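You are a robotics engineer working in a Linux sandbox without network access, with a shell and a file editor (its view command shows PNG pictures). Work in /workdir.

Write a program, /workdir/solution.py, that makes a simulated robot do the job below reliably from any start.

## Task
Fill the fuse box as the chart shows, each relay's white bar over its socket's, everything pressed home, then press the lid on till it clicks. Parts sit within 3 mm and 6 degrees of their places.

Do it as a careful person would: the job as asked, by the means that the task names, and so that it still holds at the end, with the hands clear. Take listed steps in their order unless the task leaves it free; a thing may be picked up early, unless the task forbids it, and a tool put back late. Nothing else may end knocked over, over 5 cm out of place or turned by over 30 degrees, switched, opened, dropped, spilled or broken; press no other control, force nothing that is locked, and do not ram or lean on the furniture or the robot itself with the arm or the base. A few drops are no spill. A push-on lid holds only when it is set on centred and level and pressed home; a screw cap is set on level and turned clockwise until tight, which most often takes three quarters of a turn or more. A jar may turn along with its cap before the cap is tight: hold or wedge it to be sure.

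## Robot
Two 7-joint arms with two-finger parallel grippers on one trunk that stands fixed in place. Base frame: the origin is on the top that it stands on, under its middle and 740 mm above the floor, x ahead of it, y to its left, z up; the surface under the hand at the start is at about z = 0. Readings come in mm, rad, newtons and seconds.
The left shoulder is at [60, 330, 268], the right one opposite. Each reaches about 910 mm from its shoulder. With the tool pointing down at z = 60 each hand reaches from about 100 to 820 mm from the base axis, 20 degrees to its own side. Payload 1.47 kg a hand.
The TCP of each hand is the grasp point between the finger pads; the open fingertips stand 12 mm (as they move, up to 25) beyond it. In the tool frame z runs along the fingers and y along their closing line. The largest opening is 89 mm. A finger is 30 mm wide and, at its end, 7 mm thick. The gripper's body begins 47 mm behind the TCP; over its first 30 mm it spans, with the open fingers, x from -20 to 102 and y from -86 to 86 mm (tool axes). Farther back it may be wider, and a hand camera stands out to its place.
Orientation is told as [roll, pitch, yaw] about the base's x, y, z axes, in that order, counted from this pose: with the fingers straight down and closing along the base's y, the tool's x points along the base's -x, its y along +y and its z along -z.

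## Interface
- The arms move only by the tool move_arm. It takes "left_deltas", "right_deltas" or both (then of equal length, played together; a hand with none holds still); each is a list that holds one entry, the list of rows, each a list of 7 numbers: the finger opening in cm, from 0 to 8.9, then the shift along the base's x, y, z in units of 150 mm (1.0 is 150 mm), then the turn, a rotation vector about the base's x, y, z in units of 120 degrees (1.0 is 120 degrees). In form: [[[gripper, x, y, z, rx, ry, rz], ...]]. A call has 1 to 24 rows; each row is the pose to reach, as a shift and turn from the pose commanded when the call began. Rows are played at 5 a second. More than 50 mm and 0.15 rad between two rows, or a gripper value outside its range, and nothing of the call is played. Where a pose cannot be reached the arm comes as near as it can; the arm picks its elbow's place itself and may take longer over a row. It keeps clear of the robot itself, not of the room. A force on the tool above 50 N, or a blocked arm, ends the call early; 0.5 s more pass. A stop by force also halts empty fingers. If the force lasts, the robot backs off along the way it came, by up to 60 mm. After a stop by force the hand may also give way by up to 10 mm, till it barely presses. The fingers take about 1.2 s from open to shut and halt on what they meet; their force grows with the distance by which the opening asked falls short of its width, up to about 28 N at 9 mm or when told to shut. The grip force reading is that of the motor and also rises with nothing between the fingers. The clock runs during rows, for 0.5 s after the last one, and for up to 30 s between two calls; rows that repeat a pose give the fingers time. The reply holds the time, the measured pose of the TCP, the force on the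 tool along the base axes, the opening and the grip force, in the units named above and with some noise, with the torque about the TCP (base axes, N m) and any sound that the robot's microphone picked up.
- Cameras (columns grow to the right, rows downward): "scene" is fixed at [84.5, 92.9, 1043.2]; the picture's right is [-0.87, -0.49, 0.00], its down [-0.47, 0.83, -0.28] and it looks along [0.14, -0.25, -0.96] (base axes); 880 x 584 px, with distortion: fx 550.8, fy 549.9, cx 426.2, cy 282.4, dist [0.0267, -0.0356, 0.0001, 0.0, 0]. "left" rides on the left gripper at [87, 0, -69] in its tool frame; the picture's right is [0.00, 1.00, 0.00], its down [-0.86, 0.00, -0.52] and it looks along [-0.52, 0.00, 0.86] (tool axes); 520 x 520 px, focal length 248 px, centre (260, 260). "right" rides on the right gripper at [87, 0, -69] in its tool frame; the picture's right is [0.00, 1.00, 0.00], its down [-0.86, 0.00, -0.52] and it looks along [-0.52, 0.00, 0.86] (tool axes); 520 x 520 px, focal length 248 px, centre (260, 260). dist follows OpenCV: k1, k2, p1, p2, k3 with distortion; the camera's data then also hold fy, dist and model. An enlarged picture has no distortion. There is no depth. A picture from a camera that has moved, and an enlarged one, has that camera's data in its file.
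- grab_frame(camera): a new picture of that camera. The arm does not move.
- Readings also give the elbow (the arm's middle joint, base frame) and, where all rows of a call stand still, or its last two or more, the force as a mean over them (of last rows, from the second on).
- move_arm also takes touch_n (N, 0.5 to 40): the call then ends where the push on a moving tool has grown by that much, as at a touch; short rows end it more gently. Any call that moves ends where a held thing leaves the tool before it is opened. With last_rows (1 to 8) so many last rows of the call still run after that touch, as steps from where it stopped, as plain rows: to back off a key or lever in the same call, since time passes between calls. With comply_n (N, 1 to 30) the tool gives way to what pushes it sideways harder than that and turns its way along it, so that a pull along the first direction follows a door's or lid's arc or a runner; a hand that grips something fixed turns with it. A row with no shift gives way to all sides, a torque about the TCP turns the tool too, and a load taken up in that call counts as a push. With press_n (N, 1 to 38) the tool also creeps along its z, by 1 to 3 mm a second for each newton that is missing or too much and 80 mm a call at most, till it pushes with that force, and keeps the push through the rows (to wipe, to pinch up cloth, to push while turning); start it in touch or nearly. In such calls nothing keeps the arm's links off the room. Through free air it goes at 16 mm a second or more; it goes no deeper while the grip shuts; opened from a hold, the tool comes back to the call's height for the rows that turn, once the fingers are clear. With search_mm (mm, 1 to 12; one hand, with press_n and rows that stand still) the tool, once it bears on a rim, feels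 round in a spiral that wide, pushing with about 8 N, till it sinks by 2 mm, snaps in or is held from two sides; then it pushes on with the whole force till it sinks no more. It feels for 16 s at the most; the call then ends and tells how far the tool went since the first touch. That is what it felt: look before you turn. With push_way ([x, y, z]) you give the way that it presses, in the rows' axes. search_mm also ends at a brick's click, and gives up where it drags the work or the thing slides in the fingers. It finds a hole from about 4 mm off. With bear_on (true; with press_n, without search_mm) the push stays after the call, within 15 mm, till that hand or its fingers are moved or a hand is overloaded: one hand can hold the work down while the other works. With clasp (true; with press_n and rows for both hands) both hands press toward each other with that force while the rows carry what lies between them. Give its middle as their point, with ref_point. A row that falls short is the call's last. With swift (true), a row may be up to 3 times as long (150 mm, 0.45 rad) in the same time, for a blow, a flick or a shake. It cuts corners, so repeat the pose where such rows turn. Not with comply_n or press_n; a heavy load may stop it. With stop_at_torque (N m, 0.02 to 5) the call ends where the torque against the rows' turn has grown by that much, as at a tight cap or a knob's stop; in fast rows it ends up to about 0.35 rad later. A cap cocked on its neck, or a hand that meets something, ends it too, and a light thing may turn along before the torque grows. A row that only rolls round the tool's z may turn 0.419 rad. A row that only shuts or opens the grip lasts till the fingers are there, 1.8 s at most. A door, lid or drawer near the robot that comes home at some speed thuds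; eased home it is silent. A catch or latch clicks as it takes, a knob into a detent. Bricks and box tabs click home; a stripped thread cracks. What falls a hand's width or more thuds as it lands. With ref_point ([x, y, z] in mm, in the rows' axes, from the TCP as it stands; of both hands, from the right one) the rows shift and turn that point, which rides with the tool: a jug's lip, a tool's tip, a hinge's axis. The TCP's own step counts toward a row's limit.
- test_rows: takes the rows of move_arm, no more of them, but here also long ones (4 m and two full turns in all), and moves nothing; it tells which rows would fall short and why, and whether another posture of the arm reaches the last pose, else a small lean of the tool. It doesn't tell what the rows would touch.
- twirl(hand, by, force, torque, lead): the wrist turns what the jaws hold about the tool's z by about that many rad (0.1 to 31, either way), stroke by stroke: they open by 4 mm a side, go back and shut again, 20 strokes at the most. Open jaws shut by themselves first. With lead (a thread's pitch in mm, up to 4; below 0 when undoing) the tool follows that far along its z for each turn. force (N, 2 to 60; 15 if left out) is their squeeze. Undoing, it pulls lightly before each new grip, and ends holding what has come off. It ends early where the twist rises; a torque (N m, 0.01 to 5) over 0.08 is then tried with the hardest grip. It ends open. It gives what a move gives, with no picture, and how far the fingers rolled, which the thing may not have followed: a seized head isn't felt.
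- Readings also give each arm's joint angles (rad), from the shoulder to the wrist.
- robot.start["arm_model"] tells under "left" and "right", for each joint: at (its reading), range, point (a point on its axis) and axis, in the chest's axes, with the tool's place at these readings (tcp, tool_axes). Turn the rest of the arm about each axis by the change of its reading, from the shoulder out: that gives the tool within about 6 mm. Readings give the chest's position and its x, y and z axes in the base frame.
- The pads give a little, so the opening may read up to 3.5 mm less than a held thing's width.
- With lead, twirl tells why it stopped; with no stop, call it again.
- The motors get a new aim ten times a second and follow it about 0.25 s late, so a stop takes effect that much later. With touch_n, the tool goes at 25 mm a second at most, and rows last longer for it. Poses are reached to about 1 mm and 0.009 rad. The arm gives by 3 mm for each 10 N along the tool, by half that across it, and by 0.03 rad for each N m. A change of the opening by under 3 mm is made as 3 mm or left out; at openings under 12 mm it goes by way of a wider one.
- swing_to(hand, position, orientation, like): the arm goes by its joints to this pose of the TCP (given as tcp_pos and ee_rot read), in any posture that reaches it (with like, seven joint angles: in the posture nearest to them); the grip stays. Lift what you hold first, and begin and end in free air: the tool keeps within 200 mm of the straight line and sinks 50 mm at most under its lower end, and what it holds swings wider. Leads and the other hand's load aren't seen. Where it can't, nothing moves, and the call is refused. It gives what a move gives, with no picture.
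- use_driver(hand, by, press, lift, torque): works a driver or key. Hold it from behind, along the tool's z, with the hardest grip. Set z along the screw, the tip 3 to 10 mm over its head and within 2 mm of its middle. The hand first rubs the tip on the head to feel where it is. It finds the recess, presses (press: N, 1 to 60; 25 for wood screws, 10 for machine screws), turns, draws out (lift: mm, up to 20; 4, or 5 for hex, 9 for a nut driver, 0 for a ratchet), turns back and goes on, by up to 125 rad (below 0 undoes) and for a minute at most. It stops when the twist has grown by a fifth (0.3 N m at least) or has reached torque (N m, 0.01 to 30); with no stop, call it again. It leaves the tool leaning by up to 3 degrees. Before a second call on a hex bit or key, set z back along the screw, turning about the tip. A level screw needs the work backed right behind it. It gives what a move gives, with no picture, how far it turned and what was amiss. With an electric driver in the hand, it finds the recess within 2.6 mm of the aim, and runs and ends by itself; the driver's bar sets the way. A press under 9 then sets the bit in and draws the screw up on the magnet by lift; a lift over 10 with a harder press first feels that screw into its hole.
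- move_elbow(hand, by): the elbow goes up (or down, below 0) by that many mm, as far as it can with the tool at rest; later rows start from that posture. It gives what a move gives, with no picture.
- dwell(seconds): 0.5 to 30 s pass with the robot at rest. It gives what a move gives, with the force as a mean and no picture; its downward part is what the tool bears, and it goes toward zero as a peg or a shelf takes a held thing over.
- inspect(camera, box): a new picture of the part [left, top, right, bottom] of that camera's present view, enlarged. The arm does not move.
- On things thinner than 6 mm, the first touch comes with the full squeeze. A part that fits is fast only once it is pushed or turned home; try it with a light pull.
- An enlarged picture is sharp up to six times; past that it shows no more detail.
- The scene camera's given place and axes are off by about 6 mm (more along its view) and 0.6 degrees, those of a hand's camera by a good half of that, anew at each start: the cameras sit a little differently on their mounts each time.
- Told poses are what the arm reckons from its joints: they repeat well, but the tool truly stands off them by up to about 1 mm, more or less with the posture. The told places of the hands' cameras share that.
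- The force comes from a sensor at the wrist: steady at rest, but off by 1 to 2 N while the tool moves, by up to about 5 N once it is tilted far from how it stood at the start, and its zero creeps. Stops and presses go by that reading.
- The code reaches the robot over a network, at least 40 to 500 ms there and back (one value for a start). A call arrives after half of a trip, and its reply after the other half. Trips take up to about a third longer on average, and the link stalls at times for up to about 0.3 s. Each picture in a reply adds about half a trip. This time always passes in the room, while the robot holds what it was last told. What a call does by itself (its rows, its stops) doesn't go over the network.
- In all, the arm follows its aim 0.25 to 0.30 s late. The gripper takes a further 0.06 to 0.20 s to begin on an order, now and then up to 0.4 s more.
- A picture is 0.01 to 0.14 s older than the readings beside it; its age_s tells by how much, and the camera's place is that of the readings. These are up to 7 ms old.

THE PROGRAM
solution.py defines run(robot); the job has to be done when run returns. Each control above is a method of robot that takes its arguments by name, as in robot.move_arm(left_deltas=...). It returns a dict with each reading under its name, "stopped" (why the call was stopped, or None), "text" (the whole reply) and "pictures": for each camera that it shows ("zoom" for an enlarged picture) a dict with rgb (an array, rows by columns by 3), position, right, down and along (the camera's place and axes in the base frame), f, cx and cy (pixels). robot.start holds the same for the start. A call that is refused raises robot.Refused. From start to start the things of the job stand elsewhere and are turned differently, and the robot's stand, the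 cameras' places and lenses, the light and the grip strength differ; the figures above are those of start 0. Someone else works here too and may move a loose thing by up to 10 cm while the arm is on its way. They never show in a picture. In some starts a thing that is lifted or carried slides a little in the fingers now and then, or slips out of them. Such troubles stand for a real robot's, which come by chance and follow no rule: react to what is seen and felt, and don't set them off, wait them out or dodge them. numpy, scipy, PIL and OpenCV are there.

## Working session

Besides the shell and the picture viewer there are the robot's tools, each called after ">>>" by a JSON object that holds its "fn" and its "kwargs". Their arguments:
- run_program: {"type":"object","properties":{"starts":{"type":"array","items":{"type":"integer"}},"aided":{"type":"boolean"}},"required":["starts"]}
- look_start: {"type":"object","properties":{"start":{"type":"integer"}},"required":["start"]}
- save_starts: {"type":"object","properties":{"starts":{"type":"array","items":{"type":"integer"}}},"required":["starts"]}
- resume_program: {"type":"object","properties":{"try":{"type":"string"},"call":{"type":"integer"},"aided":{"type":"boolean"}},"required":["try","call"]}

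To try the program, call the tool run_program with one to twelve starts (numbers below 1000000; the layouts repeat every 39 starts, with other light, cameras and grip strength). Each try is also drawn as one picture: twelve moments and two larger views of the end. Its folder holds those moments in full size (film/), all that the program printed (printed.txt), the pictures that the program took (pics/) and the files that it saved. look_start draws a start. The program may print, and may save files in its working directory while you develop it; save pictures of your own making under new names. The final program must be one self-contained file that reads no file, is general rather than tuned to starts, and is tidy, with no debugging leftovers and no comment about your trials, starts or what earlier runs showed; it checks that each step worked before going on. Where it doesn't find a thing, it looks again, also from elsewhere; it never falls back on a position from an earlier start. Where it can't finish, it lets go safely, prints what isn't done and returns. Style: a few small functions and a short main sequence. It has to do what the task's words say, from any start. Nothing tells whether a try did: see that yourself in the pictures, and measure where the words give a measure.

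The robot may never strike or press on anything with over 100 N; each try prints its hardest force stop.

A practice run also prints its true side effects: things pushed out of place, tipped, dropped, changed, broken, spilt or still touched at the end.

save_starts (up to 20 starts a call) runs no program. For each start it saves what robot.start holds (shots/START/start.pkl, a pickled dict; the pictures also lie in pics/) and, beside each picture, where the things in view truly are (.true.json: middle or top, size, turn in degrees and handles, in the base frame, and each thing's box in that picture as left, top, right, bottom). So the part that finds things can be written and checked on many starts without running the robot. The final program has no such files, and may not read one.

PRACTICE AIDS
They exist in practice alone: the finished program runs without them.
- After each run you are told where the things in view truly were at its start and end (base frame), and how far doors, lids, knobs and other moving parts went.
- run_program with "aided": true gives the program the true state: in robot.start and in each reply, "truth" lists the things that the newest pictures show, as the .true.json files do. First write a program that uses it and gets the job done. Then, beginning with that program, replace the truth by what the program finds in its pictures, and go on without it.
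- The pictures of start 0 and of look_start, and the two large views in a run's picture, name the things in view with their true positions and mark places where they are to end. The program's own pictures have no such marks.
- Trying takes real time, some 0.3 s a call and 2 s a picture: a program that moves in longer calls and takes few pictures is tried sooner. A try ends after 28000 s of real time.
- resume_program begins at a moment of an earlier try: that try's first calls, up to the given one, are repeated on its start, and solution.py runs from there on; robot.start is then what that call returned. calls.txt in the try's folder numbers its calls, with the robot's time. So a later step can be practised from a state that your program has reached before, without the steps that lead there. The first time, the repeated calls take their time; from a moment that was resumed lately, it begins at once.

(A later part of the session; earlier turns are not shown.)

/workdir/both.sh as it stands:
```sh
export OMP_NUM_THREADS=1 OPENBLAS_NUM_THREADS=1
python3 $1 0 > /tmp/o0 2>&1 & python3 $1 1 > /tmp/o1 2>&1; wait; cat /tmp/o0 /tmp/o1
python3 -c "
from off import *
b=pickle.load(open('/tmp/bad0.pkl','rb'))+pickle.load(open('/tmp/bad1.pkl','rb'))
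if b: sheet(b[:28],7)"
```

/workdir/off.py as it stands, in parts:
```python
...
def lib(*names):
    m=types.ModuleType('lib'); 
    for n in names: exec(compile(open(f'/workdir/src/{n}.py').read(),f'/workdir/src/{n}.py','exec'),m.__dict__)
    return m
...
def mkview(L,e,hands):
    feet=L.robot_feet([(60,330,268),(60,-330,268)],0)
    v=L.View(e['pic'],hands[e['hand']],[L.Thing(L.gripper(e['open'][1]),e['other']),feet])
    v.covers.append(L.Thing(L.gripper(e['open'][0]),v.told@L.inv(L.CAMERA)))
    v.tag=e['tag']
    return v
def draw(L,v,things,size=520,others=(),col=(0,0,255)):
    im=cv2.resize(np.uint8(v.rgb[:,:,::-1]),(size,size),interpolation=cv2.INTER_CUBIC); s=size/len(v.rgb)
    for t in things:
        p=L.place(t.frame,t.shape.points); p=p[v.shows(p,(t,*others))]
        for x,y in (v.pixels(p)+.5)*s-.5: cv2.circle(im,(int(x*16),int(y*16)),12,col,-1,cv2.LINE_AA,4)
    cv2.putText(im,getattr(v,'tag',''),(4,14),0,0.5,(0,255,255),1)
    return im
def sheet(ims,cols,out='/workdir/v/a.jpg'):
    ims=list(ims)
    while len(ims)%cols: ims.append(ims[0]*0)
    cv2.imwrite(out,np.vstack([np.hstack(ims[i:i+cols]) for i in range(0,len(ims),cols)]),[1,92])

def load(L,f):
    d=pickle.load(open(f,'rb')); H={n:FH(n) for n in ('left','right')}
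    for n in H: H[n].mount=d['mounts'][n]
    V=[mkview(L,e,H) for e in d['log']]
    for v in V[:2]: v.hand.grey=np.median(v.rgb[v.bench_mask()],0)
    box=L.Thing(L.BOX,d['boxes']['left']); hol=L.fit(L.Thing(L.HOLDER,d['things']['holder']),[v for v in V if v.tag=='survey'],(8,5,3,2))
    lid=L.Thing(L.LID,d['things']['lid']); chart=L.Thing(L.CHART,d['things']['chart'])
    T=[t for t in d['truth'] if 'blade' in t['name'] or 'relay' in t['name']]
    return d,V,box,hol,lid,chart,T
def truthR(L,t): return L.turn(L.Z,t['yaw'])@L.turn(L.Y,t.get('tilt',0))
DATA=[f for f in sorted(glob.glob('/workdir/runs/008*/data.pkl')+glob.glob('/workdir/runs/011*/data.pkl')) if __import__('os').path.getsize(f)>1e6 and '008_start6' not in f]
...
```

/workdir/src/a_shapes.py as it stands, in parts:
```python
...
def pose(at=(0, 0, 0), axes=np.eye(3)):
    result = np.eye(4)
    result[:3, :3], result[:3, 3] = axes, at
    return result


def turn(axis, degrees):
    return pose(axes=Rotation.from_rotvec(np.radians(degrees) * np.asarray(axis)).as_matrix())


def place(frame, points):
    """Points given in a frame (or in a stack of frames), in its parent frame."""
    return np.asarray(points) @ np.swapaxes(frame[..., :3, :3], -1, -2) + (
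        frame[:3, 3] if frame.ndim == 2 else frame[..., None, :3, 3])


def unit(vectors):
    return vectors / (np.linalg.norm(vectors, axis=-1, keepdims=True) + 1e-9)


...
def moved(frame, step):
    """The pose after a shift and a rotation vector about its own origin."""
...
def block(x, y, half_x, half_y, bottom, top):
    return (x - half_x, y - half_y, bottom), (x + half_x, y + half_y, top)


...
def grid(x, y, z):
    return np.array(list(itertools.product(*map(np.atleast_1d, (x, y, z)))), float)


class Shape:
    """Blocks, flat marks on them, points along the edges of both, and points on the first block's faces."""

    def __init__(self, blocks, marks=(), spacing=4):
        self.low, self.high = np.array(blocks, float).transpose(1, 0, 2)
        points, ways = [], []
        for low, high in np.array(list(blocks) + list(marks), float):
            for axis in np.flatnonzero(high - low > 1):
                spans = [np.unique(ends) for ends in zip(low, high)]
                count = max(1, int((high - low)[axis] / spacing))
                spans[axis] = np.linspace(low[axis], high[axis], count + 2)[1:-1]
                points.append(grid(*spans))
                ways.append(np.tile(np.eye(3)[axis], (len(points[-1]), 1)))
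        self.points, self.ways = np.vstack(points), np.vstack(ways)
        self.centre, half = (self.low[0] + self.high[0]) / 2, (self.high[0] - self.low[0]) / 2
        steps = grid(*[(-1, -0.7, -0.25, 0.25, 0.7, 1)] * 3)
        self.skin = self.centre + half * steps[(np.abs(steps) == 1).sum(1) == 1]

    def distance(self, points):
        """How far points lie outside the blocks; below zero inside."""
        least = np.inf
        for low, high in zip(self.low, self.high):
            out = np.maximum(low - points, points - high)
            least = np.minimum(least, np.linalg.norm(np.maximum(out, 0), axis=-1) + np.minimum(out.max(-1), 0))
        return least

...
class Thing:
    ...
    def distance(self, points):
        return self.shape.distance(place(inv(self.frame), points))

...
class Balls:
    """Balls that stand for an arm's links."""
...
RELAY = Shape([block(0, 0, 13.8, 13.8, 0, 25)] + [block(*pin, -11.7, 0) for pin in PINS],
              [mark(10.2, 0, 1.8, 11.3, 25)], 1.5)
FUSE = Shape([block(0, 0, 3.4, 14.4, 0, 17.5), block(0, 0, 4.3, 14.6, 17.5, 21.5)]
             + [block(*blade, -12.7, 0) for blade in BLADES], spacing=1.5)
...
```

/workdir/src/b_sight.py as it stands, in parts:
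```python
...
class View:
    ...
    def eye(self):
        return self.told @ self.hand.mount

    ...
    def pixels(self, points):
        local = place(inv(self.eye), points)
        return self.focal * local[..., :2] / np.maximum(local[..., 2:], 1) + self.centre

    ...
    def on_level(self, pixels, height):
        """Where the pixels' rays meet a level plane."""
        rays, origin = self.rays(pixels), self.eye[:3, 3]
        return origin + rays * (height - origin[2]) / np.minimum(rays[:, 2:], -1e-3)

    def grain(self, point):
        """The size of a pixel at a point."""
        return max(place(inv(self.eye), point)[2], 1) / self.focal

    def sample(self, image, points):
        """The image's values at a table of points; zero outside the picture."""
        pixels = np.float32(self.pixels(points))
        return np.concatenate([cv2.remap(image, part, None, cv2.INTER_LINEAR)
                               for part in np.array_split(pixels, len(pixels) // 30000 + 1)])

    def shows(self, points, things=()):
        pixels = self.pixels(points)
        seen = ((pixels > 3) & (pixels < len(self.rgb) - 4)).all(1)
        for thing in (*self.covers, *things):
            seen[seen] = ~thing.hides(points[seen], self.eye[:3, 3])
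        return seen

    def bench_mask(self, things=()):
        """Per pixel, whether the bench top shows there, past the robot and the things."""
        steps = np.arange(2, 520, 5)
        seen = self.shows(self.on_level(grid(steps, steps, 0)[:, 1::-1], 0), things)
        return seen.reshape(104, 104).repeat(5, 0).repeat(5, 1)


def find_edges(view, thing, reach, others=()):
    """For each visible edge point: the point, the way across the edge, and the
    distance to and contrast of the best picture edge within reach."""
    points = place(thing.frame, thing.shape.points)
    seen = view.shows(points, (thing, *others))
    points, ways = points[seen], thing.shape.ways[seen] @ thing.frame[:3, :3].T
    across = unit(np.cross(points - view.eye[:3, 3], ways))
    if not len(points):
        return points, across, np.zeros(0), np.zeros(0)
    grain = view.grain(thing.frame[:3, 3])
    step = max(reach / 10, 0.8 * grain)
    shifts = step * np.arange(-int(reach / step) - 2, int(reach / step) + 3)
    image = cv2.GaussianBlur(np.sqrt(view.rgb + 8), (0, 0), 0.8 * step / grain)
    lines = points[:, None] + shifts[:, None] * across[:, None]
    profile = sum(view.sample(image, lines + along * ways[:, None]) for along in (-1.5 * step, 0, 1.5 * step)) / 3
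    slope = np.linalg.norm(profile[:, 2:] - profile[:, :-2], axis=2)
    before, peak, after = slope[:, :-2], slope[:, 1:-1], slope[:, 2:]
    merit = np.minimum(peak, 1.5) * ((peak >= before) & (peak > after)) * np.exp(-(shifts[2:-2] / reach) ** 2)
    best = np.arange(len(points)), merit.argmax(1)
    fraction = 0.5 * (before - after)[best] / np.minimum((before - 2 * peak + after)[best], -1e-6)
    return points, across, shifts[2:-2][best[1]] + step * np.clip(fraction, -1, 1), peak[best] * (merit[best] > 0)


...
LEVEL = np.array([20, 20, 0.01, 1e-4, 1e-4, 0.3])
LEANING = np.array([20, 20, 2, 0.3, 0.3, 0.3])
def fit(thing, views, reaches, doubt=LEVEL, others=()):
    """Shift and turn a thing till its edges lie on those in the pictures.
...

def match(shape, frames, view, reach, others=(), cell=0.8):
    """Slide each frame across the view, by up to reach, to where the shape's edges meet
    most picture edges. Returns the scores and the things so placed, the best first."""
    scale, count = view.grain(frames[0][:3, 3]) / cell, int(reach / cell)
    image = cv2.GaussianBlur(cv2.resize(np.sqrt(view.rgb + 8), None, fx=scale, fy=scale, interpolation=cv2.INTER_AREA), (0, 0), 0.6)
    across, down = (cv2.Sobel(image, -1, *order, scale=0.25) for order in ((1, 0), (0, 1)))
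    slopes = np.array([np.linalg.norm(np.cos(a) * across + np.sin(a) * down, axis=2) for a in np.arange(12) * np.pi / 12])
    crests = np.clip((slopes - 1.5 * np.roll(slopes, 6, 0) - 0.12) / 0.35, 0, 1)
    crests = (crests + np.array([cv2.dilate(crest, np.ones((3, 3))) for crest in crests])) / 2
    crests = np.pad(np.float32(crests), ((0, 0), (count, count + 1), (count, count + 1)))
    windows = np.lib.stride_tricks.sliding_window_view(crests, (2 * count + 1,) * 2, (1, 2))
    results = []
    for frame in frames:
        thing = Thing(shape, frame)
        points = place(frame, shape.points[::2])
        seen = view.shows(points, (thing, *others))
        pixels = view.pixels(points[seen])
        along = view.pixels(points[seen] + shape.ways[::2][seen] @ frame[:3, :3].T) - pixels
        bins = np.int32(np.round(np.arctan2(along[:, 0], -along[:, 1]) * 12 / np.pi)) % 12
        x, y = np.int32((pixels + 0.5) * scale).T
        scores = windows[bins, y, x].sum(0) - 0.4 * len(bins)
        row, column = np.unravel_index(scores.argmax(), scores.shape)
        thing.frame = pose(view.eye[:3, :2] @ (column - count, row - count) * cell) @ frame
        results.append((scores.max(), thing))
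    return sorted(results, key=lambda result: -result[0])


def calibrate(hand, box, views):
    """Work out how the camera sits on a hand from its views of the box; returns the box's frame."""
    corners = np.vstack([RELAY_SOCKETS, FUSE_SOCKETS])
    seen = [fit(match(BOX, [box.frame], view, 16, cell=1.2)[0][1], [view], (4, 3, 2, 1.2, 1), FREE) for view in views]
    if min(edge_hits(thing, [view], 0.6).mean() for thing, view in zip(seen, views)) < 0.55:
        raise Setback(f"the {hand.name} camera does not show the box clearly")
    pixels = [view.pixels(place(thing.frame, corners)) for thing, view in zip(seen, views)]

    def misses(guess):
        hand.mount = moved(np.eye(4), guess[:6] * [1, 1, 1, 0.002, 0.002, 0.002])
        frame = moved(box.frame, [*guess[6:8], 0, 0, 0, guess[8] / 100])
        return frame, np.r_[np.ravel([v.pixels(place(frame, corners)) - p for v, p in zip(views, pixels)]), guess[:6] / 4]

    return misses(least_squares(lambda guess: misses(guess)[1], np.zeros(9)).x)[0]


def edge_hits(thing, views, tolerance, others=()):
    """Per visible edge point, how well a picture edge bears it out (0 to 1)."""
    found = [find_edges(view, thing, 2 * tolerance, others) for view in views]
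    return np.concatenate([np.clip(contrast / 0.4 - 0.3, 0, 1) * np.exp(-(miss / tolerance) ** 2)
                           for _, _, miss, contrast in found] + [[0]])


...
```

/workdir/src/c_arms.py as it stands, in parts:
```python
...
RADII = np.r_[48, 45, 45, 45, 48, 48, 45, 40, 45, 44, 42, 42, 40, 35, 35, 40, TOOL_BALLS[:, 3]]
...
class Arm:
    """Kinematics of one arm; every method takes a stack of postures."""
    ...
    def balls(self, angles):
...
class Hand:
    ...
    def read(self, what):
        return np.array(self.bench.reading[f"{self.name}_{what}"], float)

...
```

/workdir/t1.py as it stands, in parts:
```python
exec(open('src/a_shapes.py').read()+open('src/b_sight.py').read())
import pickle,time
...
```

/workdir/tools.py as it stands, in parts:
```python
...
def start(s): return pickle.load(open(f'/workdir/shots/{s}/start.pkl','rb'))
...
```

View /workdir/v/a.jpg

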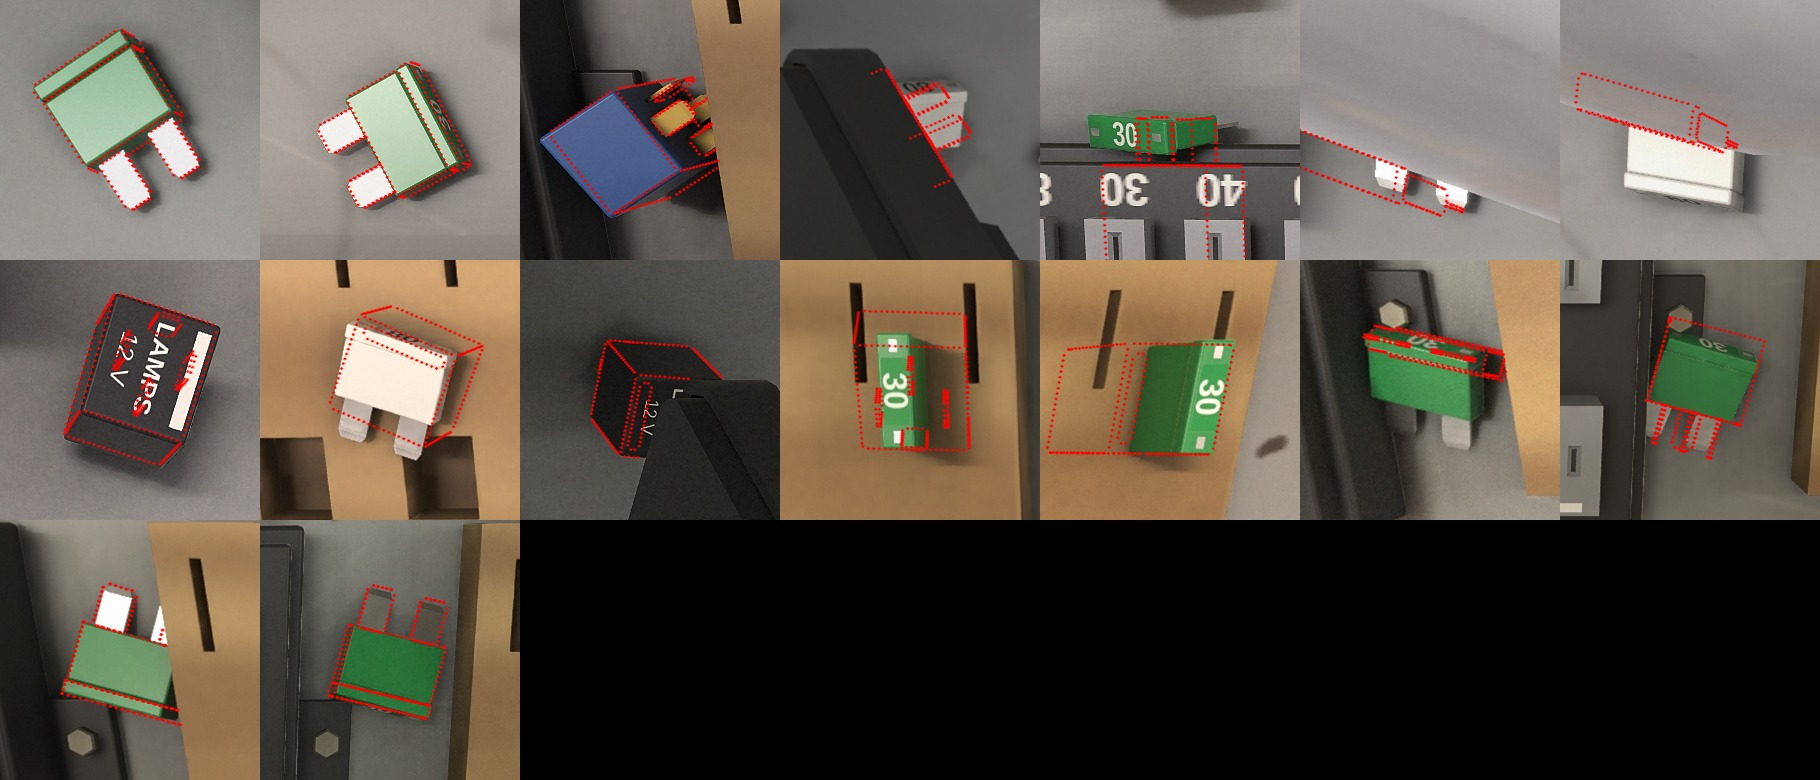

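```bash
cd /workdir && python3 - <<'EOF'
s=open('src/a_shapes.py').read()
s=s.replace('''        self.skin = self.centre + half * steps[(np.abs(steps) == 1).sum(1) == 1]
''','''        steps = steps[(np.abs(steps) == 1).sum(1) == 1]
        self.skin, self.patches = self.centre + half * steps, np.trunc(steps) * half.prod() / half / 4
''')
s=s.replace("(-1, -0.7, -0.25, 0.25, 0.7, 1)","(-1, -0.78, -0.26, 0.26, 0.78, 1)")
s=s.replace("block(0, 0, 3.4, 14.4, 0, 17.5)","block(0, 0, 3.4, 14.4, 0, 21)")
s=s.replace('''    """Blocks, flat marks on them, points along the edges of both, and points on the first block's faces."""''',
'''    """Blocks and flat marks on them, with points along all their edges.
    The skin is points on the first block's faces, each with its patch (normal times area)."""''')
open('src/a_shapes.py','w').write(s)

s=open('src/b_sight.py').read()
s=s.replace('''    def bench_mask(''','''    def edges(self, thing, others, spacing):
        """Points on the visible edges of a thing, no closer in the picture than spacing, and the edges' ways."""
        points, ways = place(thing.frame, thing.shape.points), thing.shape.ways @ thing.frame[:3, :3].T
        seen = np.flatnonzero(self.shows(points, (thing, *others)))
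        cells = np.int32(self.pixels(points[seen]) * self.grain(thing.frame[:3, 3]) / spacing)
        seen = seen[np.unique(cells @ (1, 4096), return_index=True)[1]]
        return points[seen], ways[seen]

    def faces(self, thing, others=()):
        """The visible points of a thing's skin and the area that each takes in the picture."""
        points = place(thing.frame, thing.shape.skin)
        areas = thing.shape.patches @ thing.frame[:3, :3].T @ unit(self.eye[:3, 3] - thing.frame[:3, 3])
        seen = (areas > 0) & self.shows(points, others)
        return points[seen], areas[seen]

    def bench_mask(''')
s=s.replace('''    points = place(thing.frame, thing.shape.points)
    seen = view.shows(points, (thing, *others))
    points, ways = points[seen], thing.shape.ways[seen] @ thing.frame[:3, :3].T
    across = unit(np.cross(points - view.eye[:3, 3], ways))
''','''    points, ways = view.edges(thing, others, 1)
    across = unit(np.cross(points - view.eye[:3, 3], ways))
''')
a=s.index('def match('); b=s.index('def calibrate(')
s=s[:a]+'''def match(shape, frames, view, reach, others=(), fill=None, cell=0.8):
    """Slide each frame across the view, by up to reach, to where the shape's edges meet most
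    picture edges and its faces cover most of a fill map. Returns the things so placed, the best first."""
    scale, count = view.grain(frames[0][:3, 3]) / cell, int(reach / cell)
    image, fill = (cv2.resize(full, None, fx=scale, fy=scale, interpolation=cv2.INTER_AREA)
                   for full in (np.sqrt(view.rgb + 8), 0 * view.rgb[..., 0] if fill is None else fill))
    across, down = (cv2.Sobel(cv2.GaussianBlur(image, (0, 0), 0.6), -1, *order, scale=0.25) for order in ((1, 0), (0, 1)))
    slopes = np.array([np.linalg.norm(np.cos(a) * across + np.sin(a) * down, axis=2) for a in np.arange(12) * np.pi / 12])
    crests = np.clip((slopes - 1.5 * np.roll(slopes, 6, 0) - 0.12) / 0.35, 0, 1)
    maps = [(crest + cv2.dilate(crest, np.ones((3, 3)))) / 2 - 0.4 for crest in crests] + [fill]
    maps = np.pad(np.float32(maps), ((0, 0), (count, count + 1), (count, count + 1)), constant_values=-0.2)
    windows = np.lib.stride_tricks.sliding_window_view(maps, (2 * count + 1,) * 2, (1, 2))
    results = []
    for frame in frames:
        thing = Thing(shape, frame)
        (points, ways), (skin, areas) = view.edges(thing, others, 2), view.faces(thing, others)
        along = view.pixels(points + ways) - view.pixels(points)
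        layers = np.r_[np.round(np.arctan2(along[:, 0], -along[:, 1]) * 12 / np.pi) % 12, np.full(len(skin), 12)]
        x, y = np.int32((view.pixels(np.vstack([points, skin])) + 0.5) * scale).T
        scores = np.tensordot(np.float32(np.r_[np.ones(len(points)), areas / 25]), windows[np.int32(layers), y, x], 1)
        row, column = np.unravel_index(scores.argmax(), scores.shape)
        thing.frame = pose(view.eye[:3, :2] @ (column - count, row - count) * cell) @ frame
        results.append((scores.max(), thing))
    return [thing for _, thing in sorted(results, key=lambda result: -result[0])]


'''+s[b:]
s=s.replace("cell=1.2)[0][1]","cell=1.2)[0]")
open('src/b_sight.py','w').write(s)
EOF
cat > src/b_parts.py <<'EOF'


# ---------------------------------------------------------- finding parts

# Per colour: its hue and the least saturation that counts as that colour.
HUES = {"red": (2, 0.26), "orange": (21, 0.26), "yellow": (44, 0.3), "green": (133, 0.08), "blue": (224, 0.18)}
COLOURS = [*HUES, "white", "black"]
# The ways a part may rest: how far it is tipped from upright, and how it may be rolled about its own axis.
STANCES = {FUSE: [(87, [0]), (0, [0])], RELAY: [(0, [0]), (180, [0]), (90, [0, 90, 180, 270])]}


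def middle(part):
    return place(part.frame, part.shape.centre)


def tints(view, holder=None, others=()):
    """Per pixel the index of its colour; -1 where it shows bench or holder, -2 where it can't be told."""
    grey = view.hand.grey
    hue, saturation, value = cv2.split(cv2.cvtColor(np.float32(view.rgb / grey * grey.mean()), cv2.COLOR_RGB2HSV))
    hues, least = np.array(list(HUES.values())).T
    nearest = np.abs((hue[..., None] - hues + 180) % 360 - 180).argmin(2)
    vivid = (saturation > least[nearest]) & (saturation * value > 14)
    clear = view.bench_mask(others)
    wood = clear & ~view.bench_mask([holder]) if holder else 0 * clear > 0
    bare = clear & ~wood & ~vivid
    level = np.uint8(np.where(bare, value, np.median(value[bare]) if bare.any() else 128).clip(0, 255)[::5, ::5])
    level = cv2.resize(cv2.medianBlur(level, 2 * int(min(11 / view.grain(view.ahead), 50)) + 3), value.shape)
    plain = np.select([~clear, value > 1.17 * level, value < 0.62 * level], [-2, len(HUES), len(HUES) + 1], -1)
    result = np.where(vivid, nearest, plain)
    if wood.any():
        wood = cv2.dilate(np.uint8(wood), np.ones((15, 15))) > 0
        result[wood & vivid & (np.abs(hue - np.median(hue[wood & vivid])) < 5.5)] = -1
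    return result


def fill_map(labels, colour):
    """Above zero where a picture shows the colour, below where it shows something else."""
    wrong = -1 if colour in HUES else np.where((labels >= 0) & (labels < len(HUES)), -1, -0.4 * (labels > -2))
    return np.float32(np.where(labels == COLOURS.index(colour), 1, wrong))


def blotches(view, labels):
    """The colours and middle pixels of patches that may be parts, the fullest first."""
    found = []
    for k, colour in enumerate(COLOURS):
        share = cv2.GaussianBlur(np.float32(labels == k), (0, 0), 7 / view.grain(view.ahead))
        peaks = np.argwhere((share == cv2.dilate(share, np.ones((9, 9)))) & (share > (0.25 if colour in HUES else 0.4)))
        found += [(share[y, x], colour, np.array([x, y])) for y, x in peaks]
    return [entry[1:] for entry in sorted(found, key=lambda entry: -entry[0])]


def surface(view, pixel, supports):
    """The point just short of where a pixel's ray meets the bench or a support."""
    end = view.on_level(pixel[None], 0)[0]
    line = end + np.outer(np.arange(120, -1, -1), unit(view.eye[:3, 3] - end))
    inside = np.min([support.distance(line) for support in supports], 0) < 0
    return line[max(np.argmax(np.r_[inside, True]) - 12, 0)]


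def settle(part, view, supports):
    """Slide a part along the line of sight till it lies on the bench or a support."""
    ray = unit(middle(part) - view.eye[:3, 3])
    slides = -place(part.frame, part.shape.points)[:, 2].min() / ray[2] - np.arange(0, 70, 0.5)
    body = place(part.frame, part.shape.skin) + slides[:, None, None] * ray
    depths = np.min([support.distance(body).min(1) for support in supports], 0)
    part.frame = pose(slides[0 if depths[0] > -2 else np.argmax(depths > -0.2)] * ray) @ part.frame
    return part


def judged(part, view, fill, others):
    """The part, with how much of the picture it explains and how clearly."""
    hits, (skin, areas) = edge_hits(part, [view], 0.7, others), view.faces(part, others)
    filled = view.sample(fill, skin[None])[0] @ areas if len(skin) else 0
    part.merit, part.clarity = (hits - 0.4).sum() + filled / 15, hits.sum() / (len(hits) + 20)
    return part


def best_of(parts):
    return max(parts, key=lambda part: part.merit)


def lying(shape, view, spot, fill, supports, things):
    """The likeliest poses of a part that rests on one of its faces."""
    for tip, rolls in STANCES[shape]:
        frames = [pose(spot) @ turn(Z, yaw) @ turn(Y, tip) @ turn(Z, roll) @ pose(-shape.centre)
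                  for roll in rolls for yaw in np.arange(0, 360, 7.5)]
        for part in match(shape, frames, view, 16, things, fill)[:4]:
            yield judged(fit(settle(part, view, supports), [view], (2.5, 1.5, 1), LEVEL, things), view, fill, things)


def leaning(shape, view, spot, fill, supports, things):
    """The likeliest poses of a part that leans any way."""
    chance = np.random.default_rng(0)
    frames = [pose(spot, axes) @ pose(-shape.centre) for axes in Rotation.random(1000, chance).as_matrix()]
    for reach, spread in ((12, 0.15), (4, 0.07)):
        leads = [settle(part, view, supports) for part in match(shape, frames, view, reach, things, fill)[:12]]
        frames = [moved(part.frame @ pose(shape.centre), np.r_[0, 0, 0, chance.normal(0, spread, 3)]) @ pose(-shape.centre)
                  for part in leads for _ in range(20)]
    for part in match(shape, frames, view, 3, things, fill)[:5]:
        fit(part, [view], (2.5, 1.5, 1), LEANING, things)
        yield judged(fit(settle(part, view, supports), [view], (1, 1), LEANING / 20, things), view, fill, things)


def recognise(view, labels, colour, shapes, spot, supports, others=()):
    """The part of a colour that best explains the picture near a spot."""
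    fill, things = fill_map(labels, colour), (*supports, *others)
    part = best_of(lead for shape in shapes for lead in lying(shape, view, spot, fill, supports, things))
    part.lean=0
    if part.merit > 10 and part.clarity < 0.72:
        other = best_of(lead for shape in shapes for lead in leaning(shape, view, middle(part), fill, supports, things))
        other.lean=1
        part = other if other.merit > 1.1 * part.merit else part
    part.colour = colour
    return part
EOF
python3 - <<'EOF'
s=open('/workdir/off.py').read()
s=s.replace("    V=[mkview(L,e,H) for e in d['log']]\n    for v in V[:2]","""    V=[mkview(L,e,H) for e in d['log']]
    import tools; st=tools.start(0); A=[L.Arm(st['arm_model'][n],L.pose(st['chest position'])) for n in ('left','right')]
    for v,e in zip(V,d['log']):
        for k,n in enumerate(('left','right')):
            m=13 if n==e['hand'] else 21; v.covers.append(L.Balls(A[k].balls(e['q'][k][None])[0,:m],L.RADII[:m]+5))
    for v in V[:2]""")
s+='''
def shapes_for(L,c): return [L.RELAY] if c=='black' else [L.FUSE,L.RELAY] if c in ('yellow','blue') else [L.FUSE]
def tcol(t): return {'lamp':'black','flasher':'yellow','horn':'blue'}.get(t['name'].split()[0],t['name'].split()[0])
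'''
open('/workdir/off.py','w').write(s)
EOF
cat > t11.py <<'EOF'
from off import *
L=lib('a_shapes','b_sight','b_parts','c_arms')
bad=[];n=0;t0=time.time();S=[]
for f in DATA[int(sys.argv[1])::2]:
    d,V,box,hol,lid,chart,T=load(L,f); sup=[box,hol,L.Thing(L.BOX_FITTINGS,box.frame)]
    for v in V:
        if not v.tag.startswith('zoom'): continue
        c=[t for t in T if t['name']==v.tag[5:]]; t=min(c,key=lambda t:np.abs(v.pixels(np.array(t['centre']))-260).max())
        c=np.array(t['centre'])
        if not v.shows(c[None]+(0,0,3),[box,hol,lid,chart])[0] or not v.shows(c+L.grid([-12,12],[-12,12],5)).all(): continue
        lab=L.tints(v,hol,[box,lid,chart]); col=tcol(t)
        B=[px for k,px in L.blotches(v,lab) if k==col and np.linalg.norm(px-v.pixels(c))*v.grain(c)<22]
        x,y=np.clip(v.pixels(c).astype(int),130,389)
        if not B:
            print(f[14:-9],t['name'],c,'no blotch'); bad.append(np.uint8(v.rgb[y-130:y+130,x-130:x+130,::-1])); continue
        p=L.recognise(v,lab,col,shapes_for(L,col),L.surface(v,B[0],sup),sup,[lid,chart]); n+=1
        isf=p.shape is L.FUSE
        cen=L.place(p.frame,(0,0,4.45 if isf else 6.65)); err=np.linalg.norm(cen-c)
        ax=np.degrees(np.arccos(np.clip(p.frame[:3,2]@truthR(L,t)[:3,2],-1,1)))
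        if t.get('tilt',0)>20 and t['tilt']<150: ax=abs(np.degrees(np.arccos(abs(p.frame[2,2])))-min(t['tilt'],180-t['tilt']))
        if not isf and t.get('tilt',0)<10: ax=max(ax,abs((np.degrees(np.arctan2(p.frame[1,0],p.frame[0,0]))-t['yaw']-90+180)%360-180))
        S.append((err,ax,p.merit,p.clarity,isf))
        if err>4 or ax>6 or isf!=('blade' in t['name']) or p.clarity<.66 or p.lean:
            print(f[14:-9],t['name'],c,t.get('tilt'),'->',isf,cen-c,round(ax),round(p.merit),round(p.clarity,2),p.lean)
            im=draw(L,v,[p],520,[box,hol]); bad.append(im[y-130:y+130,x-130:x+130])
S=np.array(S);print(n,(time.time()-t0)/n,np.percentile(S[:,:4],[1,5,50,90],axis=0))
pickle.dump(bad,open(f'/tmp/bad{sys.argv[1]}.pkl','wb'))
EOF
sh both.sh t11.py | cut -c1-150 | tail -50
```

```text
008_start1 blue blade fuse [141. -36.   4.] no blotch
008_start4 lamp relay [ 51. -80.  19.] 0 -> False [ 2.82 -0.14 -0.65] 0 111 0.65 0
011_start19 green blade fuse [168. 140.   4.] 87 -> True [ 2.79 -1.16  0.24] 3 120 0.77 1
011_start19 lamp relay [135. 261.  19.] 0 -> False [ 1.84 -0.56 -0.16] 3 117 0.8 1
011_start19 horn relay [278.  -3.  16.] 81 -> False [ 2.85 -1.47  0.4 ] 11 106 0.68 1
011_start19 horn relay [278.  -3.  16.] 81 -> False [-0.24  0.21 -0.21] 1 141 0.67 1
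011_start6 green blade fuse [ 204. -282.   20.] 35 -> True [ 1.24 -9.07  2.57] 5 49 0.5 1
128 2.4924265071749687 [[  0.39   0.    63.49   0.65]
 [  0.54   0.   103.98   0.72]
 [  1.26   0.   131.69   0.82]
 [  2.97   0.84 150.34   0.84]]
011_start25 green blade fuse [197. 150.  25.] 0 -> True [1.06 0.03 0.14] 1 55 0.68 1
011_start30 green blade fuse [295. -66.   5.] 77 -> True [ 0.27 -0.9   0.05] 0 123 0.8 1
011_start30 green blade fuse [295. -66.   5.] 77 -> True [ 1.06 -0.03  0.17] 1 119 0.8 1
011_start37 orange blade fuse [105. -31.   4.] 87 -> True [1.5  1.46 0.63] 0 59 0.72 1
011_start37 green blade fuse [ 245. -102.    5.] 76 -> True [ 0.21  0.59 -0.38] 2 97 0.76 1
011_start37 green blade fuse [ 245. -102.    5.] 76 -> True [ 0.54  0.33 -0.25] 2 126 0.8 1
107 2.3953049138327627 [[  0.42   0.    59.     0.72]
 [  0.55   0.    95.5    0.74]
 [  1.18   0.   132.98   0.82]
 [  2.21   0.96 154.07   0.84]]
```

View /workdir/v/a.jpg

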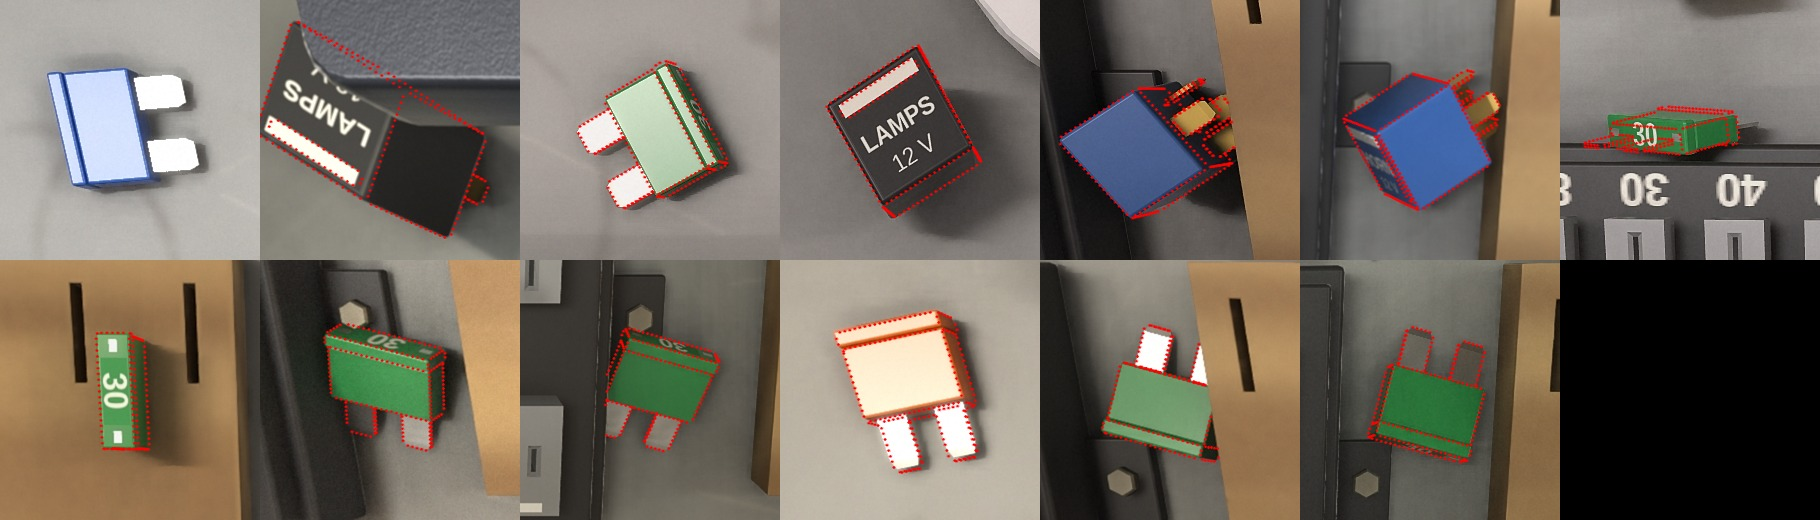

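```bash
cd /workdir && cat > t12.py <<'EOF'
from off import *
L=lib('a_shapes','b_sight','b_parts','c_arms')
ims=[]
for f in DATA:
    d,V,box,hol,lid,chart,T=load(L,f); sup=[box,hol,L.Thing(L.BOX_FITTINGS,box.frame)]
    seen=set(); line=''
    for v in V:
        if v.tag!='survey': continue
        lab=L.tints(v,hol,[box,lid,chart,sup[2]]); im=np.uint8(v.rgb[:,:,::-1]).copy(); nf=0
        for col,px in L.blotches(v,lab):
            p=L.surface(v,px,sup)
            if not(-30<p[0]<560) or np.abs(p[1]-hol.frame[1,3])>480 or not v.shows(p[None],[lid,chart])[0]: continue
            k=[i for i,t in enumerate(T) if np.linalg.norm(px-v.pixels(np.array(t['centre'])))*v.grain(p)<25]
            seen|=set(k); nf+=not k
            cv2.circle(im,tuple(px.tolist()),9,(0,255,0) if k else (0,0,255),1)
            if not k: cv2.putText(im,col[:3],tuple((px+8).tolist()),0,.4,(0,0,255))
        line+=f' false {nf}'; ims.append(im[:400])
    print(f[14:-9],line,'missed',[(t['name'],t['centre']) for i,t in enumerate(T) if i not in seen])
sheet(ims[::2][:6]+ims[1::2][6:12],4)
EOF
python3 t12.py
```

```text
008_start1  false 1908 false 14 missed []
008_start2  false 6577 false 12 missed []
008_start4  false 2876 false 13 missed []
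008_start5  false 7080 false 15 missed []
008_start7  false 6278 false 20 missed []
011_start11  false 6574 false 20 missed []
011_start19  false 6987 false 10 missed []
011_start25  false 6336 false 12 missed []
011_start29  false 6543 false 17 missed []
011_start30  false 3225 false 12 missed []
011_start33  false 6841 false 15 missed []
011_start37  false 3224 false 16 missed []
011_start6  false 2352 false 7 missed []
```

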